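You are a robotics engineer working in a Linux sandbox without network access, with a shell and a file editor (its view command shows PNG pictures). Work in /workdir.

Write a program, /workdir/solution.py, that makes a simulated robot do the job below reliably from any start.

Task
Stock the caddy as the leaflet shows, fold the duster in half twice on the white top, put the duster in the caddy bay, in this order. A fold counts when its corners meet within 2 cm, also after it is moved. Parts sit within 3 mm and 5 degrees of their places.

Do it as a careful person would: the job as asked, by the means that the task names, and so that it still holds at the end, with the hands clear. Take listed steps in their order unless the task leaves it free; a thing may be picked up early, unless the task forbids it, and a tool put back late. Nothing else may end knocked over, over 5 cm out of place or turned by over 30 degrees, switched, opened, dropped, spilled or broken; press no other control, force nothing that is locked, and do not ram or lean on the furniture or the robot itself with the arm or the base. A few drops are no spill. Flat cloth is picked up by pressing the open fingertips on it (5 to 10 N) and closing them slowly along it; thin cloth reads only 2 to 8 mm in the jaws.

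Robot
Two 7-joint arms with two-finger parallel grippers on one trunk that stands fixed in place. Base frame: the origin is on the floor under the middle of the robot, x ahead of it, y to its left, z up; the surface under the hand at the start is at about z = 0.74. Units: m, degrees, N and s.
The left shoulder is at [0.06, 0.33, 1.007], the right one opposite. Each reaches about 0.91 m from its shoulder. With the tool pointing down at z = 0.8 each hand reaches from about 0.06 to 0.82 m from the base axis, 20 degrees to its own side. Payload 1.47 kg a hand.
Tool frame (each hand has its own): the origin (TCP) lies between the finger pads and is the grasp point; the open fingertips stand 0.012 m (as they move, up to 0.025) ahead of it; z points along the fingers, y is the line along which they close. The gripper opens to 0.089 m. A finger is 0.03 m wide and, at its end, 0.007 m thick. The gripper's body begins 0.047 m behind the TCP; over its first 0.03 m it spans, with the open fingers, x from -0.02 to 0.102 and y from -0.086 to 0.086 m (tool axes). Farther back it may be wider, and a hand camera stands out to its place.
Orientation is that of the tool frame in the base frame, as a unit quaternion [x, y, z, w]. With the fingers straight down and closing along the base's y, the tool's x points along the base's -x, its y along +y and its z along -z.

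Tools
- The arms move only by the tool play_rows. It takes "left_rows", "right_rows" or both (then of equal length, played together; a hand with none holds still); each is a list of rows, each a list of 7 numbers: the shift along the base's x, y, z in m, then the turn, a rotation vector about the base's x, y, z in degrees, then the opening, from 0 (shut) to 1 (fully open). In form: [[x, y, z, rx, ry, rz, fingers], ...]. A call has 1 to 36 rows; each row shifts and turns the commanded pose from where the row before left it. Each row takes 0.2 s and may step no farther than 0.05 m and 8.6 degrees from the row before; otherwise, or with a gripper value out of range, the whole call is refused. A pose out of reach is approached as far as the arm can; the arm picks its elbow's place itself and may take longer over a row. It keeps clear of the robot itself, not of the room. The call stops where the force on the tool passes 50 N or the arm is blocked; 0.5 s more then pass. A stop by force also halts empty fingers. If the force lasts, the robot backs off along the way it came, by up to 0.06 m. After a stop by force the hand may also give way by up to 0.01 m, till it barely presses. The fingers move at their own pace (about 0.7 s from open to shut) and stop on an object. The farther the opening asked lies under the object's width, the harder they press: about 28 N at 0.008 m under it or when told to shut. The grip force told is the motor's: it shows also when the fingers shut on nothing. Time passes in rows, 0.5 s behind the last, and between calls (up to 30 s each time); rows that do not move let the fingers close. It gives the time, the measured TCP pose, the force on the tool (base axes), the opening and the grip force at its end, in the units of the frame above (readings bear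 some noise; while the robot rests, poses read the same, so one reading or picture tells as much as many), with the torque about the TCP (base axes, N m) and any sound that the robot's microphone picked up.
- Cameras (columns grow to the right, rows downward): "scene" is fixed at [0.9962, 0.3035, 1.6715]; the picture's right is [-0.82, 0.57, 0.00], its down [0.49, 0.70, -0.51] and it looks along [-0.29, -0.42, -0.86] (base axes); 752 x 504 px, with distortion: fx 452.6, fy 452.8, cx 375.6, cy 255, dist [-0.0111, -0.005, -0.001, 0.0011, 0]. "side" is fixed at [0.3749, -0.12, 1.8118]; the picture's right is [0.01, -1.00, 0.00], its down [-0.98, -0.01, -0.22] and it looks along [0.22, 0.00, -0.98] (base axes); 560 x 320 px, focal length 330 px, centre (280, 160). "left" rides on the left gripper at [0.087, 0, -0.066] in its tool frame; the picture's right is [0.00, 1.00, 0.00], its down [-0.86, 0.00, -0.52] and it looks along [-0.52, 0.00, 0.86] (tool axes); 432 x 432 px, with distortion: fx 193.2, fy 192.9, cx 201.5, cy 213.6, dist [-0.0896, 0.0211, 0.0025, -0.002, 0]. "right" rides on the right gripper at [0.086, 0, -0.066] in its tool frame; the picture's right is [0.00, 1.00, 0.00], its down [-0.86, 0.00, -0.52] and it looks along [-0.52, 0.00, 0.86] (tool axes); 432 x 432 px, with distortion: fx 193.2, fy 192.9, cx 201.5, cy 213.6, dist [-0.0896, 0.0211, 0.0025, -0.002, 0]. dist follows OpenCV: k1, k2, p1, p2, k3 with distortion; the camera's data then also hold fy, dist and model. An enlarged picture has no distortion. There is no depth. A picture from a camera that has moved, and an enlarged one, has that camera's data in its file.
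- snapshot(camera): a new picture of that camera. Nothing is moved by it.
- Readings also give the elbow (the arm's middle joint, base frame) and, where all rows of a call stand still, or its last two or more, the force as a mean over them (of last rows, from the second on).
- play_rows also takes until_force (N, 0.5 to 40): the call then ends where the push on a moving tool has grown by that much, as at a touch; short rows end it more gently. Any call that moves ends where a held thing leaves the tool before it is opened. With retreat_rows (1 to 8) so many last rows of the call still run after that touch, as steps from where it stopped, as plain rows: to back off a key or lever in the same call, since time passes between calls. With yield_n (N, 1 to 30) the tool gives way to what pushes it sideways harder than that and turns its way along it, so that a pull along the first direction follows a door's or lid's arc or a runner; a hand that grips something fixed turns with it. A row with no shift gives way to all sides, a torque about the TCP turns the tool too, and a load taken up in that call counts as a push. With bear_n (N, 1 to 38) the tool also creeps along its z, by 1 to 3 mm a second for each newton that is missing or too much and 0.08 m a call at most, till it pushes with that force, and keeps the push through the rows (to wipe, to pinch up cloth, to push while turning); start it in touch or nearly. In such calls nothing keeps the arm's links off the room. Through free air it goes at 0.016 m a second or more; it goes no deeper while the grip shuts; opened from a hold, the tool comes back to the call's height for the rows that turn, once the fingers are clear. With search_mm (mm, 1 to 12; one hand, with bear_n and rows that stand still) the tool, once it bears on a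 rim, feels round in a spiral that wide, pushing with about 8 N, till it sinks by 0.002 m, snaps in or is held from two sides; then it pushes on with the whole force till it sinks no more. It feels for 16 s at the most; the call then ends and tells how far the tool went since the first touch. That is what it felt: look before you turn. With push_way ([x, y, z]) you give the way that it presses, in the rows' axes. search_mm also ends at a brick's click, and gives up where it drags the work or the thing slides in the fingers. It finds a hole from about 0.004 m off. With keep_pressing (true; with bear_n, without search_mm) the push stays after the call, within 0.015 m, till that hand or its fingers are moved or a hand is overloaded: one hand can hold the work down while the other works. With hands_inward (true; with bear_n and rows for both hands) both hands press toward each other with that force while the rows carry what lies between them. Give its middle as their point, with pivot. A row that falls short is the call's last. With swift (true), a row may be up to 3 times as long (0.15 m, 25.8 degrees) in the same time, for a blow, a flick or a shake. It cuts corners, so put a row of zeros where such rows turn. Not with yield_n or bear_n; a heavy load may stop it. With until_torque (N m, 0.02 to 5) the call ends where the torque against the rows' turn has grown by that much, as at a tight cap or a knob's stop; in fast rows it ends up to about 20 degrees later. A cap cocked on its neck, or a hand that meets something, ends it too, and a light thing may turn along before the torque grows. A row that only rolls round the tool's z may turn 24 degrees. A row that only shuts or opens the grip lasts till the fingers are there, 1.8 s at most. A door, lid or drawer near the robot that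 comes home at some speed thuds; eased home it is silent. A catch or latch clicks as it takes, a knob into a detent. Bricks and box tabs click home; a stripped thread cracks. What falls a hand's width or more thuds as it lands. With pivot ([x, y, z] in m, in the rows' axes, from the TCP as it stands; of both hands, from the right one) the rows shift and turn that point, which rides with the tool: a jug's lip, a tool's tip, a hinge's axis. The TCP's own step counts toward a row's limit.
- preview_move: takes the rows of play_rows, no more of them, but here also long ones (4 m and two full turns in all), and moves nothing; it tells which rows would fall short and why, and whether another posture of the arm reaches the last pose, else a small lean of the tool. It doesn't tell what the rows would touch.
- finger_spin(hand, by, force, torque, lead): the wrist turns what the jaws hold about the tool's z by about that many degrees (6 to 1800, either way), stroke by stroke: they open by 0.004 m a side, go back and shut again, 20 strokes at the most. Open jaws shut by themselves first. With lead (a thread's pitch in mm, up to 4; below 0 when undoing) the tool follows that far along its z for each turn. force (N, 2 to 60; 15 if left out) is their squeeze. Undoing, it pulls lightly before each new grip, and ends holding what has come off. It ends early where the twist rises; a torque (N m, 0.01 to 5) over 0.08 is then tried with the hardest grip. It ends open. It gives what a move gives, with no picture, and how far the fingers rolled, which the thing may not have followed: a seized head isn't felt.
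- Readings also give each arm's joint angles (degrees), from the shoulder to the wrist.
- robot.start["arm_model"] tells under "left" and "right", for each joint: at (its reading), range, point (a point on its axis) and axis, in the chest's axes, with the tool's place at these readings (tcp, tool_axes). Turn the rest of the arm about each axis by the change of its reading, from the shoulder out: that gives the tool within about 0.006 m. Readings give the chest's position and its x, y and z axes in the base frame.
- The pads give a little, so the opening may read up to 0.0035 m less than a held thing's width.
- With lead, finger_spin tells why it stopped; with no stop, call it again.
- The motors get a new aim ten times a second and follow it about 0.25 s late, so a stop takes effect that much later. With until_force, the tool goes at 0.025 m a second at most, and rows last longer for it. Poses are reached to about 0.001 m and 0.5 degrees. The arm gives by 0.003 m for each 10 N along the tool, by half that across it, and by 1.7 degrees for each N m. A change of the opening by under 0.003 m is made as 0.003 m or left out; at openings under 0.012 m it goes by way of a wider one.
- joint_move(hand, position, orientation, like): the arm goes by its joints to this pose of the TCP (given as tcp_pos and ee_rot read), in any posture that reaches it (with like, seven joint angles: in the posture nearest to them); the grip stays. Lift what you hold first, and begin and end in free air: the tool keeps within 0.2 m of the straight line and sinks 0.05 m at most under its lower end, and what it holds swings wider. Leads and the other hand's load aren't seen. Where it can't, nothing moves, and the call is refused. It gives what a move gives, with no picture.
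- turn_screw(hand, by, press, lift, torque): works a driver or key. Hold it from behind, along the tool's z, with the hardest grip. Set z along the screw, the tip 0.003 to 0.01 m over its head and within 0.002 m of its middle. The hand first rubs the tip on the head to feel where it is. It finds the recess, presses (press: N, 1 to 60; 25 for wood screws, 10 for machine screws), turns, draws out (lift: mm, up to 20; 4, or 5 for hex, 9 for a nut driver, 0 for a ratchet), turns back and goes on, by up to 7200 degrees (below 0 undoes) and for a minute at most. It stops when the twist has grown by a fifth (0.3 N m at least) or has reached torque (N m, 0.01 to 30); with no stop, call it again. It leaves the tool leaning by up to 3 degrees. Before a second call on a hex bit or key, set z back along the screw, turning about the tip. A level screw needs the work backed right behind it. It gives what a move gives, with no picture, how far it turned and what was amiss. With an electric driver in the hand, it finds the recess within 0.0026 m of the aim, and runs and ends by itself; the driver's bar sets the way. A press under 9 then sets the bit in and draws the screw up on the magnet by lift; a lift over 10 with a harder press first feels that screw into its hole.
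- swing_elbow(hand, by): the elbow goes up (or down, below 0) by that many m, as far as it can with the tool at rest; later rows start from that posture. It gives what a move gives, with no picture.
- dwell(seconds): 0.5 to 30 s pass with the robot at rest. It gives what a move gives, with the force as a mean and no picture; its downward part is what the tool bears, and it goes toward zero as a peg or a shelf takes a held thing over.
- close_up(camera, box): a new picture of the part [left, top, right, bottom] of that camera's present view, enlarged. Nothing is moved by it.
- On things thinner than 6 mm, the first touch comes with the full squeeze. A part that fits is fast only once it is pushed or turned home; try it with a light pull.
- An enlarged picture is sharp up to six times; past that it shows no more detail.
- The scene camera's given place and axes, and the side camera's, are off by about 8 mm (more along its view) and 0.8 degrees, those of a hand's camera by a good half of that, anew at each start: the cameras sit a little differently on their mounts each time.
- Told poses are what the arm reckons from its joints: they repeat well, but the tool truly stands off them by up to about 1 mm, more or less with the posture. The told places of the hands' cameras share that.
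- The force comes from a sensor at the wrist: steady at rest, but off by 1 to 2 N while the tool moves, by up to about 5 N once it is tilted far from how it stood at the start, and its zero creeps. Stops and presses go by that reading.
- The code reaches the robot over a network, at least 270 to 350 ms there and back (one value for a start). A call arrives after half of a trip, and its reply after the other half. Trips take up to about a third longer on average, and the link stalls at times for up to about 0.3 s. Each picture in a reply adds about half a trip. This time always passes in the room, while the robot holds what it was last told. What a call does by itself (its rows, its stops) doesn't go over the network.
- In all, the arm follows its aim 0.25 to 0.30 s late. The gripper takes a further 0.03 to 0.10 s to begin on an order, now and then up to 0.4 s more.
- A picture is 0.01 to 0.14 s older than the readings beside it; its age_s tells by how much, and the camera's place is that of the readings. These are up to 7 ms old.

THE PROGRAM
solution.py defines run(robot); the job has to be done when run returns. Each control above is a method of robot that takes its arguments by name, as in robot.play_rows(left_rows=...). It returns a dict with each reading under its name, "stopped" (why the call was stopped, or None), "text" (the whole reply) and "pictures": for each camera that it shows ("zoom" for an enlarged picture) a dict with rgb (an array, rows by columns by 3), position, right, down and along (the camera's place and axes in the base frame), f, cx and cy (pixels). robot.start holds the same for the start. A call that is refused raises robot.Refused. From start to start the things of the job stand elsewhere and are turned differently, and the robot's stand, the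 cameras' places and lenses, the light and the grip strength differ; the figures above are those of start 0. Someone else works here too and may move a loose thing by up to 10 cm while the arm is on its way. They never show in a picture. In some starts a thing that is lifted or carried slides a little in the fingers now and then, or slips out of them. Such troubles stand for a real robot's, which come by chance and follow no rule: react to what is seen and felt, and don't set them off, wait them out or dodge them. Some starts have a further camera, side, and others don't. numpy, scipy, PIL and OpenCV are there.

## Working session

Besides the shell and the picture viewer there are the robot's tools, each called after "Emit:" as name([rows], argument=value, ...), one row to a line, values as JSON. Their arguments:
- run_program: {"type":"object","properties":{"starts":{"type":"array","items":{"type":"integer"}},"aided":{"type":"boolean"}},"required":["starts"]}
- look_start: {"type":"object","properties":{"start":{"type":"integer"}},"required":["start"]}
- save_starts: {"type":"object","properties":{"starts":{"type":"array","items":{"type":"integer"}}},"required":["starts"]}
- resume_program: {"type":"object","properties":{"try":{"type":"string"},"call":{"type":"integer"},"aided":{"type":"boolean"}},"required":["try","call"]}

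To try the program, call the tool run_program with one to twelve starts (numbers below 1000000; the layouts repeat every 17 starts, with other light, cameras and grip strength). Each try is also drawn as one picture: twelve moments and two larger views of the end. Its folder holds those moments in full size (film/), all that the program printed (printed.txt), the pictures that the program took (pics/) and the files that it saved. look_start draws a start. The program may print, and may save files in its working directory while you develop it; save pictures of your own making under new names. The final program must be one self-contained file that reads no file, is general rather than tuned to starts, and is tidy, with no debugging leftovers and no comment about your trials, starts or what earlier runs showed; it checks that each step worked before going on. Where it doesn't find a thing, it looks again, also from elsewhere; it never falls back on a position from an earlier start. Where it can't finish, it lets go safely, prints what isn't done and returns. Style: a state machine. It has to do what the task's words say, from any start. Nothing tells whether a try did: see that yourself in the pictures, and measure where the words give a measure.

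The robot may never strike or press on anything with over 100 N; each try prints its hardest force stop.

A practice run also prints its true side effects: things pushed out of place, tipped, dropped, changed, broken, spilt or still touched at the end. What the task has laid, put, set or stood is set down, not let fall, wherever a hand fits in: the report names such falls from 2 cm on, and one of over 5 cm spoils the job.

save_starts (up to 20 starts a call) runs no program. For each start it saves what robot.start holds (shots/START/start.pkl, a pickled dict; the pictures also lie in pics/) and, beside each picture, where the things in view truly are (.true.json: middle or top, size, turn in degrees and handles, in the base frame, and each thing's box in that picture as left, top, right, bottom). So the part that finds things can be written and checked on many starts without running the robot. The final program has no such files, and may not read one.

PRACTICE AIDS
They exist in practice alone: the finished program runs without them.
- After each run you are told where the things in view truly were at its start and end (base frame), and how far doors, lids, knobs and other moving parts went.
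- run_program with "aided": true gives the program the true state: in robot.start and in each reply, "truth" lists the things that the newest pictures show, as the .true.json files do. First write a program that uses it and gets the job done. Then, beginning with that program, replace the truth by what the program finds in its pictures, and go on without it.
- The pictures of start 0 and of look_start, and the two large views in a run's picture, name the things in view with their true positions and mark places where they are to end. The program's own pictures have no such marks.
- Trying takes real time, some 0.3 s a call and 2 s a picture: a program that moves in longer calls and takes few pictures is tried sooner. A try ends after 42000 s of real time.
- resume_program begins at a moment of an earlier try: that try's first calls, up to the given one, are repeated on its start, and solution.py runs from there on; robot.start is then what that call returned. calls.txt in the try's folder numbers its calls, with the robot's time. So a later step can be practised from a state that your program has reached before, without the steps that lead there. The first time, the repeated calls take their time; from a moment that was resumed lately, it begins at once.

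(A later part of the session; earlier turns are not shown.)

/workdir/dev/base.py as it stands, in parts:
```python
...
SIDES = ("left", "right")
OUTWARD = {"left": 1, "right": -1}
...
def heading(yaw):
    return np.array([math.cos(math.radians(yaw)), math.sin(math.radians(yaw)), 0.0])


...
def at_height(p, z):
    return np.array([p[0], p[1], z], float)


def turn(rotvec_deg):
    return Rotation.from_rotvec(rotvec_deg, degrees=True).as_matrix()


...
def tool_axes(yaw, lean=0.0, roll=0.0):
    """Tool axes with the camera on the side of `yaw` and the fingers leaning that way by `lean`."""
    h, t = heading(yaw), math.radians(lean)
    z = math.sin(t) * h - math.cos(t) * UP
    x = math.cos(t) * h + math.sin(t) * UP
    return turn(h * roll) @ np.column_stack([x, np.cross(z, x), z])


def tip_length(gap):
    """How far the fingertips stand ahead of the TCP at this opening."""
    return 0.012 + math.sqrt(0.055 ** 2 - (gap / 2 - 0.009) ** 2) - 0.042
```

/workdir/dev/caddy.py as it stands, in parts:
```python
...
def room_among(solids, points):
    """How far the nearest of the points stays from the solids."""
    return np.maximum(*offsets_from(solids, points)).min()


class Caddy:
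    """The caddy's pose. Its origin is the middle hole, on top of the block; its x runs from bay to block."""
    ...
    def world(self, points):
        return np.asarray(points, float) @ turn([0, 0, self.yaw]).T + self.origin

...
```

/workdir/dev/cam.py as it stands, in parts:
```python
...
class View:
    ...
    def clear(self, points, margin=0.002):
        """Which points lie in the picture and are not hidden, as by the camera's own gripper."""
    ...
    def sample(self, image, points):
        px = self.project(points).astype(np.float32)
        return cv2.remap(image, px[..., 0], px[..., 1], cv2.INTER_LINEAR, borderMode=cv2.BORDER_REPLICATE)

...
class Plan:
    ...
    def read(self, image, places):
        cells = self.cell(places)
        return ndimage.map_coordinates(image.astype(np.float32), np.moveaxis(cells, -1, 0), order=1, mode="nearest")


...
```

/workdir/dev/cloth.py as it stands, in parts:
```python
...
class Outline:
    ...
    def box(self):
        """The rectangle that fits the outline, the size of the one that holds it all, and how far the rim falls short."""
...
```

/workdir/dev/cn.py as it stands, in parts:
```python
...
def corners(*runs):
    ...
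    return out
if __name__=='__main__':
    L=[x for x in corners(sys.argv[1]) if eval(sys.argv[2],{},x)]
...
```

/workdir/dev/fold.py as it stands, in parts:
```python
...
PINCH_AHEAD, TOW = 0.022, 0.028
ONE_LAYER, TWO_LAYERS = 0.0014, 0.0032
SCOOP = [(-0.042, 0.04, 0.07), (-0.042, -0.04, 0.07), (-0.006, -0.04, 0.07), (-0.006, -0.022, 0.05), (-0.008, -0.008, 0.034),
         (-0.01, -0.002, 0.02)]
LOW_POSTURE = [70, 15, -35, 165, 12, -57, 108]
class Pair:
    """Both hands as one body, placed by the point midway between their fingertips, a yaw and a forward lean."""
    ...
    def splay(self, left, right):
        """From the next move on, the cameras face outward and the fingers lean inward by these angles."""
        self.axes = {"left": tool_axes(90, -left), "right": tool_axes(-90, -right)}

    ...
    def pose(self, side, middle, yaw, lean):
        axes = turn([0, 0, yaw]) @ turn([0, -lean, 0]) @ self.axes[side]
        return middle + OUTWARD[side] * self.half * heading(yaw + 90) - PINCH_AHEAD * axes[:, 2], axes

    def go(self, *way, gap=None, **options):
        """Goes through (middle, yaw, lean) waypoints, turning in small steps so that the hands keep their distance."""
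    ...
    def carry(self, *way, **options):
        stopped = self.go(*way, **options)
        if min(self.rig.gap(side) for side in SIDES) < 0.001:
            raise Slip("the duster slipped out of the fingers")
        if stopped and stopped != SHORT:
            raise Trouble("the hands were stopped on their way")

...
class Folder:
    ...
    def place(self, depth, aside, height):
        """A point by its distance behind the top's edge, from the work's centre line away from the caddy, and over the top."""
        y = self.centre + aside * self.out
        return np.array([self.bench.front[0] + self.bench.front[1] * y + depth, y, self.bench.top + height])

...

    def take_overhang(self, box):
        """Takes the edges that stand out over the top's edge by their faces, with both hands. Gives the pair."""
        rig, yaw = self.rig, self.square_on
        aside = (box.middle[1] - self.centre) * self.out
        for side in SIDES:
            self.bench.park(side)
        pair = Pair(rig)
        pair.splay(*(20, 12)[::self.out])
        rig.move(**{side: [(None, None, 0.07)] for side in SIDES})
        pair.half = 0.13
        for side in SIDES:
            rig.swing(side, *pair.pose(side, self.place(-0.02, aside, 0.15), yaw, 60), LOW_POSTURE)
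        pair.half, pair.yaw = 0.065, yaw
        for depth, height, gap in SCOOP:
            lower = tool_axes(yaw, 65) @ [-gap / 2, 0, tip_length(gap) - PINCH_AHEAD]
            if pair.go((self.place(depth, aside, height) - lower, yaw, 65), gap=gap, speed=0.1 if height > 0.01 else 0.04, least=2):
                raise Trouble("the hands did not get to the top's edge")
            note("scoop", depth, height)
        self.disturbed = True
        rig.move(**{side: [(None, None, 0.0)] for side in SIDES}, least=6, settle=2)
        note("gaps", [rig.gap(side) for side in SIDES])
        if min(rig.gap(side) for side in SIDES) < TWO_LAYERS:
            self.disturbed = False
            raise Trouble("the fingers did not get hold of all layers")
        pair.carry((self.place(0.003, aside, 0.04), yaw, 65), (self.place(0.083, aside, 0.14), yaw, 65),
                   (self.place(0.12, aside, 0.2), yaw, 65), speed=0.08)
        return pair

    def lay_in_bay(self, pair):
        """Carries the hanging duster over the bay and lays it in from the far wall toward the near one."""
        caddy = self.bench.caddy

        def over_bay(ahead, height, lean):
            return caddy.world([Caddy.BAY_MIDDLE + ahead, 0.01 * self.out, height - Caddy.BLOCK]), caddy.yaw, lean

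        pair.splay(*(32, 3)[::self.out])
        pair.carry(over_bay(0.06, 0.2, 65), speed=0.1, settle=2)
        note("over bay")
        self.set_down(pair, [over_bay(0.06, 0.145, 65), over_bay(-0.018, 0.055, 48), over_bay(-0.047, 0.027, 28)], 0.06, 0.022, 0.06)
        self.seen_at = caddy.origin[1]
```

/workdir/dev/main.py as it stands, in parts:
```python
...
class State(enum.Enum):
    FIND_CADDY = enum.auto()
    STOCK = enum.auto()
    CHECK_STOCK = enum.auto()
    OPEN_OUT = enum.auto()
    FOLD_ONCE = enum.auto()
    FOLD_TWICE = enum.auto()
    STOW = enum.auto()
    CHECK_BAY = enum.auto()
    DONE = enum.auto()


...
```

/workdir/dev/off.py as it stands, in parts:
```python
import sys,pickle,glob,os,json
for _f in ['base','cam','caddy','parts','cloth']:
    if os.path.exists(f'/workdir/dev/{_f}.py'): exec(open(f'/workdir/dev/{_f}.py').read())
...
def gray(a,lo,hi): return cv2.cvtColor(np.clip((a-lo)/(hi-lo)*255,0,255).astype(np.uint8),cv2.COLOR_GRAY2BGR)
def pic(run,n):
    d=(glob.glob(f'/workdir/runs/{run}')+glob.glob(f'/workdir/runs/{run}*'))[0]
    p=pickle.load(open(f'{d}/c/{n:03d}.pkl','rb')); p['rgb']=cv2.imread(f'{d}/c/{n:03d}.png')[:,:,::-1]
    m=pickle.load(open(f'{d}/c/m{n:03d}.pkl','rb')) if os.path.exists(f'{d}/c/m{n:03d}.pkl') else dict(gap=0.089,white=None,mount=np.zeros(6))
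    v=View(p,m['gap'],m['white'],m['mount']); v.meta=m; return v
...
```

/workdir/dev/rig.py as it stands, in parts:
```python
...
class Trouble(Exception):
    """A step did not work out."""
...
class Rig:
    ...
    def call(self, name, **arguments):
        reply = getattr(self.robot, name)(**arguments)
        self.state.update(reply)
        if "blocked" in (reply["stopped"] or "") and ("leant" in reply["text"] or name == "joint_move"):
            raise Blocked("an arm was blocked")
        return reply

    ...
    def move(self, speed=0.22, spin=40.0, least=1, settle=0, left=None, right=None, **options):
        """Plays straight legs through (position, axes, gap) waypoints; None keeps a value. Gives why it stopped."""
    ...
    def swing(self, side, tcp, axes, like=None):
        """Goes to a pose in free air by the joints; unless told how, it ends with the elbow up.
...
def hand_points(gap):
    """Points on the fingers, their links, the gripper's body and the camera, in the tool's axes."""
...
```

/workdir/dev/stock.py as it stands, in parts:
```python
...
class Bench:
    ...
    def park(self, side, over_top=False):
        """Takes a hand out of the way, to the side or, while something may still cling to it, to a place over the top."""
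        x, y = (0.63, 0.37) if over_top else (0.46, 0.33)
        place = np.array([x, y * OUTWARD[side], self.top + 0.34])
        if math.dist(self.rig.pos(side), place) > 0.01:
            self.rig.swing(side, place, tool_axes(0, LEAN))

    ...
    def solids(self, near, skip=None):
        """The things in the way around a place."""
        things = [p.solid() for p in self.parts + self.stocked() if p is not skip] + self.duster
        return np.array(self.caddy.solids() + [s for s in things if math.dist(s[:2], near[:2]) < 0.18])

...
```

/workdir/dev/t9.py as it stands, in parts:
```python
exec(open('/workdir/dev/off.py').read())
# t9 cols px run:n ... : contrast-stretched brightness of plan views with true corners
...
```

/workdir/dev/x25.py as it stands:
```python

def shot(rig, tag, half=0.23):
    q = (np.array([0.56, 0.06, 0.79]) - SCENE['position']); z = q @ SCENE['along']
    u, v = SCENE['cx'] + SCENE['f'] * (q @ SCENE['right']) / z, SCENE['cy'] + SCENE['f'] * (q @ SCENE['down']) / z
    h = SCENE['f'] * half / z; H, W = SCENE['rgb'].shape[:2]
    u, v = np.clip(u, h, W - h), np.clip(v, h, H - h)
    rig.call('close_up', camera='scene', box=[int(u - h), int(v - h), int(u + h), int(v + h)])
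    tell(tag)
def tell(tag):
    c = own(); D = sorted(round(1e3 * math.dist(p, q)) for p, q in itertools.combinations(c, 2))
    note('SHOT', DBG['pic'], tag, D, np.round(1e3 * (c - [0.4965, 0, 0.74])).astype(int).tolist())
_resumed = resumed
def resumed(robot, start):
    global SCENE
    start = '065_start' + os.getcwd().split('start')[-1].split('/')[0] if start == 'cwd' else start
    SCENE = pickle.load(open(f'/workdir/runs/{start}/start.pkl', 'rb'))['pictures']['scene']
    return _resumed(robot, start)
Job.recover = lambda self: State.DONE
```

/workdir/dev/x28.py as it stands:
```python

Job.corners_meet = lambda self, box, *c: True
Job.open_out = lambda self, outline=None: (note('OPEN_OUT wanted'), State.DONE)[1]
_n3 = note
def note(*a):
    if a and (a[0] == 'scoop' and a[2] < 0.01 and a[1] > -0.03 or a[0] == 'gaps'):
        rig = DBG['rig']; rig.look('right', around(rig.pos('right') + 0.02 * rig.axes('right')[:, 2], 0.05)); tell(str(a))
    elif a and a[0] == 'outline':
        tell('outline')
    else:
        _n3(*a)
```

View /workdir/v/a.png

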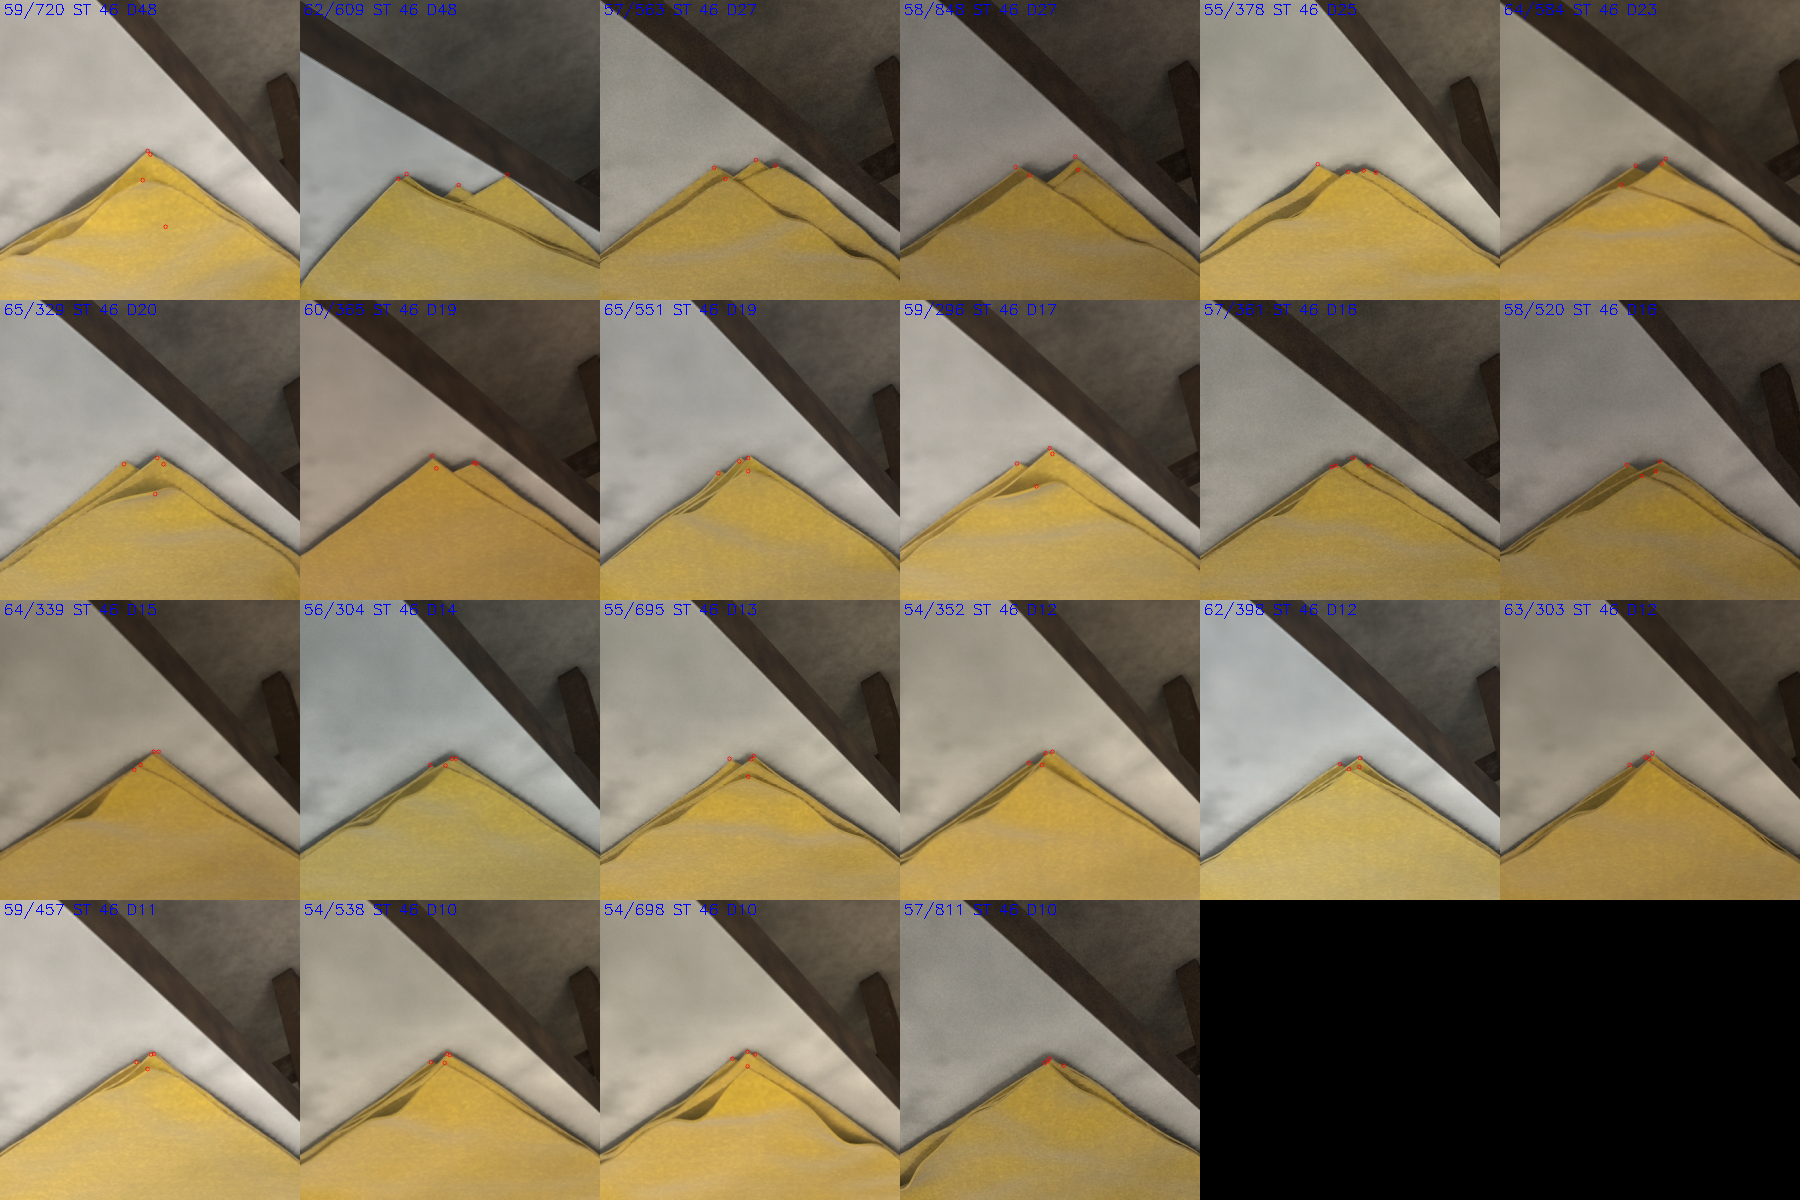

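```bash
cd /workdir/dev && python3 - <<'E'
s=open('fold.py').read()
old=s[s.index("    def take_overhang"):s.index("    def lay_in_bay")]
new='''    def take_overhang(self, box):
        """Scoops up the edges that droop over the top's edge and takes them by their faces, with both hands. Gives the pair."""
        rig, yaw = self.rig, self.square_on
        aside = (box.middle[1] - self.centre) * self.out

        def lead_lower_fingers(depth, height, gap):
            lower = tool_axes(yaw, 65) @ [-gap / 2, 0, tip_length(gap) - PINCH_AHEAD]
            speed = 0.1 if gap > 0.06 else 0.04
            return pair.go((self.place(depth, aside, height) - lower, yaw, 65), gap=gap, speed=speed, least=2)

        for side in SIDES:
            self.bench.park(side)
        pair = Pair(rig)
        pair.splay(*(20, 12)[::self.out])
        rig.move(**{side: [(None, None, 0.07)] for side in SIDES})
        pair.half = 0.13
        for side in SIDES:
            rig.swing(side, *pair.pose(side, self.place(-0.02, aside, 0.15), yaw, 60), LOW_POSTURE)
        pair.half, pair.yaw = 0.065, yaw
        if not any(lead_lower_fingers(*stage) for stage in SCOOP):
            rig.move(**{side: [(None, None, 0.0)] for side in SIDES}, least=6, settle=2)
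        note("gaps", [rig.gap(side) for side in SIDES])
        if not all(FOUR_LAYERS[0] < rig.gap(side) < FOUR_LAYERS[1] for side in SIDES):
            for depth in (-0.012, -0.045):
                lead_lower_fingers(depth, -0.012, 0.045)
            raise Trouble("the fingers did not get hold of all layers")
        self.disturbed = True
        pair.carry((self.place(0.003, aside, 0.04), yaw, 65), (self.place(0.083, aside, 0.14), yaw, 65),
                   (self.place(0.12, aside, 0.2), yaw, 65), speed=0.08)
        return pair

'''
s=s.replace(old,new)
s=s.replace("ONE_LAYER, TWO_LAYERS = 0.0014, 0.0032","ONE_LAYER, TWO_LAYERS, FOUR_LAYERS = 0.0014, 0.0032, (0.0034, 0.007)")
s=s.replace('''        pair.splay(*(32, 3)[::self.out])
        pair.carry(over_bay(0.06, 0.2, 65), speed=0.1, settle=2)
''','''        pair.splay(*(34, -2)[::self.out])
        pair.carry(over_bay(0.06, 0.2, 65), speed=0.1, settle=2)
        self.rig.call("swing_elbow", hand=self.main, by=0.04)
''')
open('fold.py','w').write(s)
E
python3 - <<'E'
exec(open('/workdir/dev/off.py').read().replace("'cloth']","'cloth','rig']"))
c=Caddy([0.857,-0.375,0.768],0.0)
S=np.array(c.solids())
for sl,sr,y in ((32,3,0.01),(34,-2,0.01),(34,-2,0.0),(34,-2,0.005)):
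  for ahead,h,lean in ((-0.018,0.055,48),(-0.033,0.041,38),(-0.047,0.027,28)):
    out=[]
    for side,ax0 in (('left',tool_axes(90,-sl)),('right',tool_axes(-90,-sr))):
        ax=turn([0,-lean,0])@ax0
        mid=c.world([Caddy.BAY_MIDDLE+ahead,y,h-Caddy.BLOCK])
        tcp=mid+OUTWARD[side]*0.065*heading(90)-0.022*ax[:,2]
        for gap in (0.004,0.022):
            P=tcp+hand_points(gap)@ax.T
            out.append((round(1e3*room_among(S,P)),round(1e3*(P[:,2].min()-0.74))))
    print(sl,sr,y,ahead,h,lean,out)
E
./gx 074_start64 351 STOW "x25.py x28.py"
```

```text
32 3 0.01 -0.018 0.055 48 [(9, 39), (9, 35), (23, 46), (21, 39)]
32 3 0.01 -0.033 0.041 38 [(9, 27), (8, 22), (23, 33), (20, 27)]
32 3 0.01 -0.047 0.027 28 [(8, 14), (4, 9), (22, 20), (17, 15)]
34 -2 0.01 -0.018 0.055 48 [(10, 37), (8, 34), (23, 46), (21, 39)]
34 -2 0.01 -0.033 0.041 38 [(10, 26), (7, 21), (23, 33), (20, 27)]
34 -2 0.01 -0.047 0.027 28 [(7, 14), (2, 9), (22, 20), (17, 15)]
34 -2 0.0 -0.018 0.055 48 [(6, 37), (6, 34), (23, 46), (21, 39)]
34 -2 0.0 -0.033 0.041 38 [(2, 26), (2, 21), (23, 33), (20, 27)]
34 -2 0.0 -0.047 0.027 28 [(0, 14), (0, 9), (22, 20), (17, 15)]
34 -2 0.005 -0.018 0.055 48 [(6, 37), (6, 34), (23, 46), (21, 39)]
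34 -2 0.005 -0.033 0.041 38 [(5, 26), (5, 21), (23, 33), (20, 27)]
34 -2 0.005 -0.047 0.027 28 [(5, 14), (5, 9), (22, 20), (17, 15)]
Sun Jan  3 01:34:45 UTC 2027
```

Emit:
resume_program(try="074_start64", call=351, aided=true)

```text
start 64: the program ran to its end; ended at 869 s after 37 calls; force stops 0; side effects: none; picture: runs/077_start64/film.png
truly, at the start (base frame, m): spare capacitor middle [0.55, -0.203, 0.766], turned -97.0 degrees; spare capacitor middle [0.642, -0.153, 0.766], turned -94.0 degrees; spare capacitor middle [0.526, -0.056, 0.766], turned -86.0 degrees; spare capacitor middle [0.688, 0.065, 0.766], turned -92.0 degrees; spare capacitor middle [0.758, -0.186, 0.766], turned -87.0 degrees; spare bearing middle [0.572, -0.149, 0.745], turned -81.0 degrees; spare bearing middle [0.757, -0.111, 0.745], turned -69.0 degrees; spare bearing middle [0.651, -0.095, 0.745], turned -98.0 degrees; rubber bobbin middle [0.576, 0.038, 0.753], turned -71.0 degrees; rubber bobbin middle [0.697, -0.164, 0.753], turned -87.0 degrees; duster middle [0.671, 0.211, 0.761], its own corners [[0.72, 0.25, 0.741], [0.786, 0.159, 0.742], [0.646, 0.246, 0.792], [0.588, 0.315, 0.744]], 22% lying open; white top top [0.845, -0.065, 0.74], turned -90.0 degrees; caddy bay top [0.649, -0.375, 0.746], turned -90.0 degrees; wooden caddy middle [0.71, -0.375, 0.769], turned -90.0 degrees
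truly, at the end (base frame, m): spare capacitor middle [0.857, -0.471, 0.772], turned -106.0 degrees; spare capacitor middle [0.857, -0.423, 0.772], turned -100.0 degrees; spare capacitor middle [0.857, -0.279, 0.772], turned -102.0 degrees; spare capacitor middle [0.857, -0.374, 0.772], turned -111.0 degrees; spare capacitor middle [0.857, -0.327, 0.772], turned -95.0 degrees; spare bearing middle [0.799, -0.278, 0.773], turned -90.0 degrees; spare bearing middle [0.798, -0.374, 0.773], turned -76.0 degrees; spare bearing middle [0.798, -0.327, 0.773], turned -107.0 degrees; rubber bobbin middle [0.798, -0.422, 0.781], turned -87.0 degrees; rubber bobbin middle [0.799, -0.47, 0.781], turned -97.0 degrees; duster middle [0.647, -0.369, 0.749], its own corners [[0.563, -0.442, 0.749], [0.57, -0.444, 0.752], [0.57, -0.445, 0.747], [0.56, -0.441, 0.747]], 26% lying open; white top top [0.845, -0.065, 0.74], turned -90.0 degrees; caddy bay top [0.65, -0.375, 0.746], turned -90.0 degrees; wooden caddy middle [0.71, -0.375, 0.769], turned -90.0 degrees
in bay 852.9
Done: the caddy is stocked and the duster lies folded in its bay.
```

```bash
cd /workdir/dev && ./ll 077 "SHOT|gaps|TROUB|over bay|short|box" 220; ./lj 077 "." 250 | sed -n '/^368/,/^382/p' | grep -v "#"
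```

```text
 # SHOT 357 outline [4,9,10,12,13,14] [[-22,-102,-19][-22,-104,-10][-13,-101,-11][-21,-100,-22]]
 # box [ .552 -.020] .332 [.160 .166] [.166 .174] .012
 # SHOT 369 ('gaps',[.004,.004]) [4,4,4,14,14,17] [[-30,-102,18][-27,-102,18][-16,-101,10][-28,-99,16]]
 # over bay TRUE [3,3,4,14,14,16] [[189,-438,210][191,-439,210][202,-441,202][191,-436,208]]
 # SHOT 380 outline [4,5,8,8,11,12] [[66,-442,9][73,-444,12][73,-445,7][64,-441,7]]
 # box [ .651 -.367] -2.432 [.169 .169 ] [.179 .173 ] .003
368 t822.9/89 |l[.469 .052 .757 ]  g4.3/21 J[62,56,-16,144,22,-77,120] |r[ .468 -.090 .757]  g4.7/17 J[74,58,-25,147,30,-71,128] 
370 t827.5/121 |l[.597 .052 .948]  g4.3/21 J[57,22,-29,138,4,-43,108] |r[ .596 -.09 .949]  g4.3/28 J[73,23,-44,141,15,-40,106] 
371 t832.5/151 |l[ .692 -.288 .945]  g4.3/21 J[56,71,-24,51,16,-7,114] |r[ .689 -.427 .948]  g4.3/28 J[20,31,-44,126,-34,-46,128] 
372 swing t834.0/160 |r[ .689 -.427 .948]  g4.3/27 J[-3,24,-14,129,-25,-40,108] ['right hand out of reach,approached as far as the arm can: row 1']
374 t839.0/197 |l[ .594 -.287 .783]  g4.3/21 J[47,65,5,67,11,5,118] |r[ .593 -.429 .789]  g4.3/28 J[-27,24,9,133,-43,-6,114] 
375 t841.7/219 |l[ .594 -.287 .783]  g22.0/0 J[46,65,5,67,11,6,118] |r[ .593 -.429 .789]  g22.3/0 J[-28,24,9,133,-42,-6,114] 
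376 t844.3/228 |l[ .570 -.254 .906]  g22.0/0 J[46,42,4,86,13,9,117] |r[ .563 -.427 .918 ]  g22.3/0 J[-118,8,105,140,-11,14,87] 
377 joint t847.7/230 |l[.629 .370 1.079 ]  g22.0/0 J[15,-4,-19,114,2,40,-6] 
378 joint t851.3/233 |r[ .630 -.370 1.080]  g22.3/0 J[15,-4,-19,114,2,40,-5] 
379 t852.9/234 |r[ .504 -.375 .978]  g88.3/0 J[12,-24,-19,150,-9,23,0] 
381 t855.3/236 |l[.629 .369 1.079]  g40.3/0 J[15,-4,-19,114,2,40,-5] 
382 t857.3/237 |l[.629 .369 1.159]  g40.3/0 J[14,-4,-18,101,1,53,-5] 
```

```bash
cd /workdir/dev && sed -i 's/0.01 \* self.out, height - Caddy.BLOCK/0.007 * self.out, height - Caddy.BLOCK/; s/over_bay(-0.047, 0.027, 28)/over_bay(-0.045, 0.027, 28)/' fold.py && cat > cm.py <<'E'
exec(open('cn.py').read().split("if __name__")[0])
STEP=0.0005
def rect(x):
    v=pic(x['run'],x['n']); lvl=0.74+(0.008 if x['state']=='CHECK_BAY' else 0.002)
    s=np.arange(-0.025,0.065,STEP); a,b=-heading(x['bis']-45),-heading(x['bis']+45)
    P=at_height(x['xy'],lvl)+s[:,None,None]*a+s[None,:,None]*b
    uv=np.stack([(x['c']-at_height(x['xy'],0))@a,(x['c']-at_height(x['xy'],0))@b],1)
    return v,P,(uv+0.025)/STEP
def show(L,f,cols,S=200):
    ims=[]
    for x in L:
        im,txt=f(x); im=cv2.resize(im,(S*im.shape[1]//im.shape[0],S),interpolation=cv2.INTER_AREA)
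        cv2.putText(im,f"{x['run'][-2:]}/{x['n']} D{x['D']} {txt}",(3,12),0,0.42,(255,60,0),1); ims.append(im)
    ims+=[np.zeros_like(ims[0])]*(-len(ims)%cols)
    cv2.imwrite('/workdir/v/a.png',np.vstack([np.hstack(ims[i:i+cols]) for i in range(0,len(ims),cols)]))
def both(x):
    v,P,uv=rect(x)
    im=v.sample(v.rgb,P)[:,:,::-1].copy()
    for q in uv: cv2.circle(im,(int(q[1]),int(q[0])),2,(0,0,255),1)
    Y=v.sample(v.yellow.astype(np.float32),P)
    return np.hstack([im,gray(Y,-0.1,0.5)]),''
if __name__=='__main__':
    L=sorted([x for x in corners(sys.argv[1]) if eval(sys.argv[2],{},x)],key=lambda x:-x['D'])[:int(sys.argv[3])]
    show(L,both,int(sys.argv[4]))
E
python3 cm.py 074 "state=='CHECK_BAY' and steep==34" 24 4
```

```text
(no output)
```

View /workdir/v/a.png

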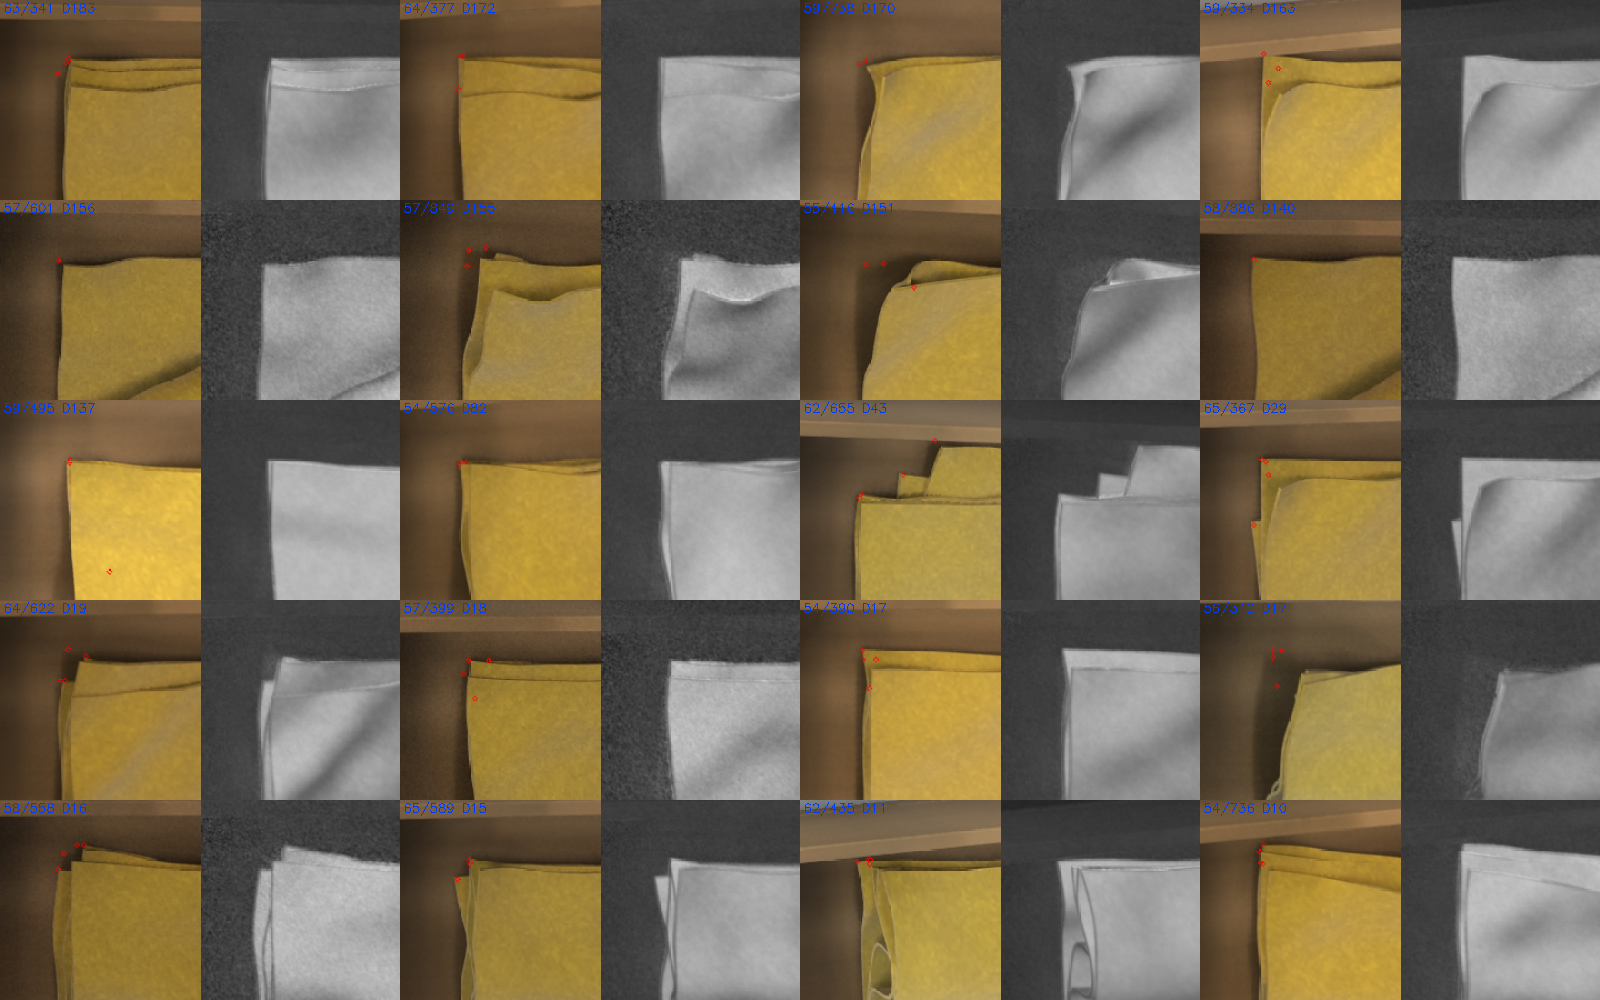

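```bash
cd /workdir/dev && cat > cm2.py <<'E'
exec(open('cm.py').read().split("if __name__")[0])
def measure(v,P):
    cloth=(v.sample(v.yellow.astype(np.float32),P)>0.17)&v.clear(P)
    cloth=ndimage.binary_opening(cloth,iterations=1)
    cells=np.argwhere(cloth[:130,:130]); tip=cells.min(0)
    blunt=np.linalg.norm(cells-tip,axis=1).min()*STEP
    light=np.log(v.sample(v.light.astype(np.float32),P)+0.02)
    G=lambda s: ndimage.gaussian_filter(light,s)
    lines=np.maximum(np.abs(G((1,4))-G((3,4))),np.abs(G((4,1))-G((4,3))))
    lines*=ndimage.binary_erosion(cloth,iterations=5)
    return tip,blunt,lines
def f(x):
    v,P,uv=rect(x); tip,blunt,lines=measure(v,P)
    im=v.sample(v.rgb,P)[:,:,::-1].copy()
    for q in uv: cv2.circle(im,(int(q[1]),int(q[0])),2,(0,0,255),1)
    k=np.arange(0,min(90,175-tip.max())); d=lines[tip[0]+k,tip[1]+k]
    g=gray(lines,0,0.04); hit=k[d>0.008]; r=hit.max() if len(hit) else 0
    cv2.line(g,tuple(int(a) for a in tip[::-1]),tuple(int(a) for a in tip[::-1]+r),(0,0,255),1)
    return np.hstack([im,g]),f'b{blunt*1e3:.1f} r{r/2:.0f}'
if __name__=='__main__':
    L=sorted([x for x in corners(sys.argv[1]) if eval(sys.argv[2],{},x)],key=lambda x:-x['D'])[:int(sys.argv[3])]
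    show(L,f,int(sys.argv[4]))
E
python3 cm2.py 074 "state=='STOW' and steep==34" 24 4
```

```text
Traceback (most recent call last):
  File "/workdir/dev/cm2.py", line 1, in <module>
    exec(open('cm.py').read().split("if __name__")[0])
    ~~~~^^^^^^^^^^^^^^^^^^^^^^^^^^^^^^^^^^^^^^^^^^^^^^
  File "<string>", line 1
    exec(open('cn.py').read().split("
                                    ^
SyntaxError: unterminated string literal (detected at line 1)
```

View /workdir/v/a.png

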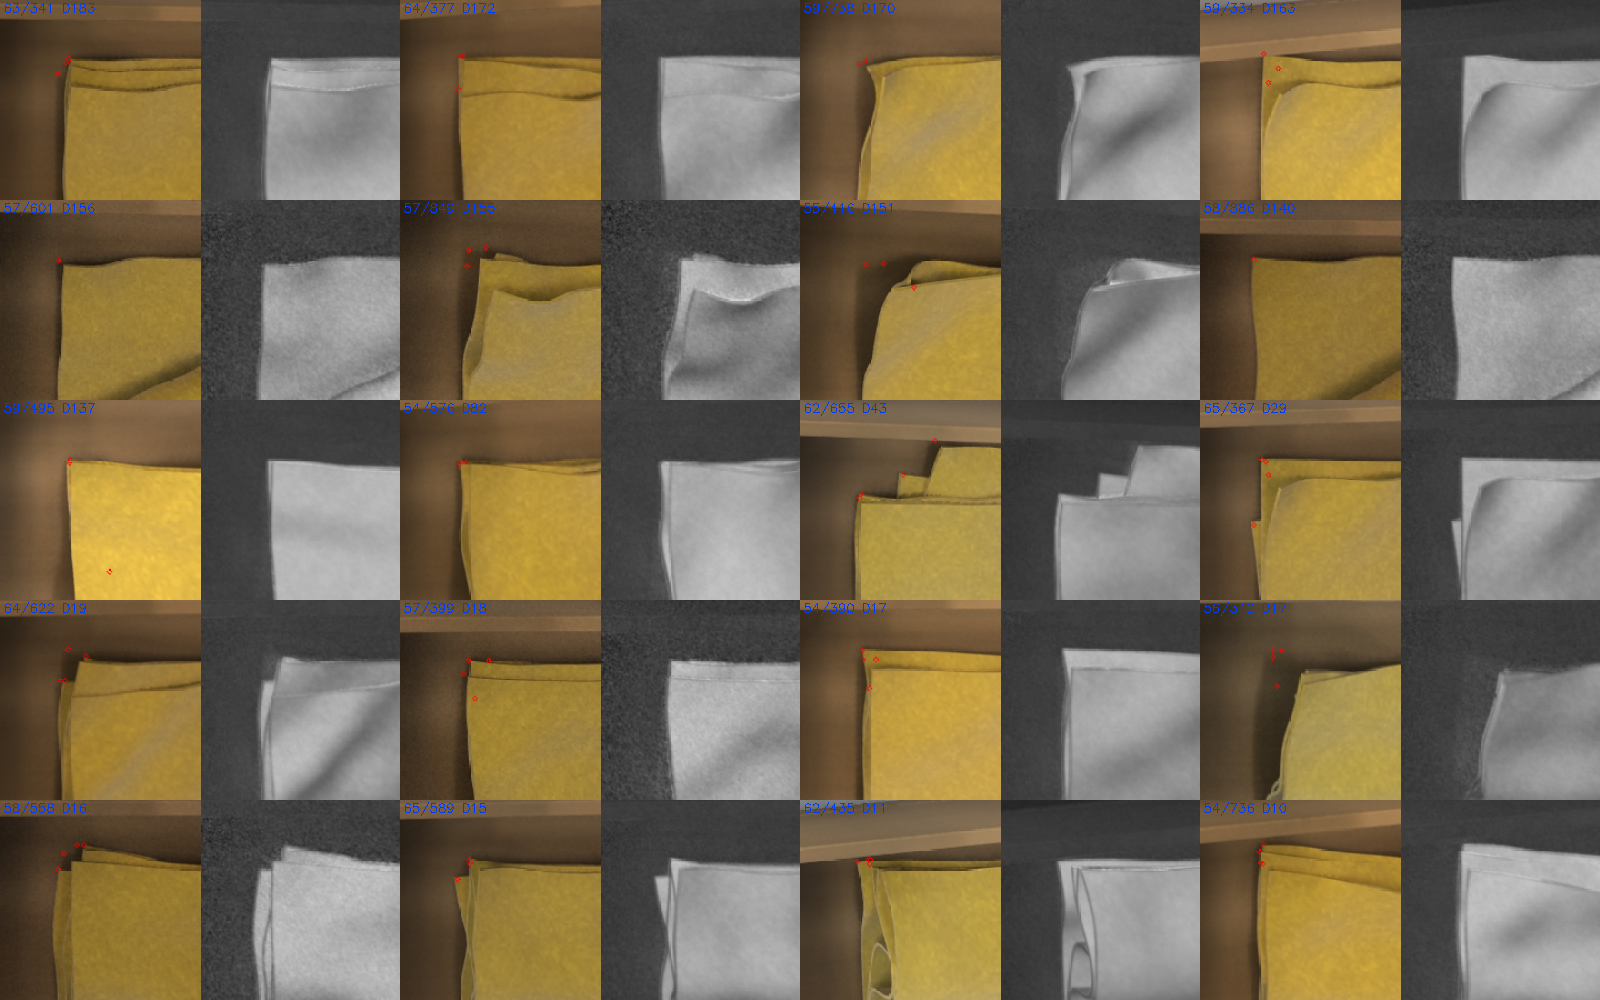

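```bash
cd /workdir/dev && sed -i "1s/.*/exec(open('cm.py').read().rsplit('if __name__',1)[0])/" cm2.py && python3 cm2.py 074 "state=='STOW' and steep==34" 24 4 && cp ../v/a.png ../v/b.png
```

```text
(no output)
```

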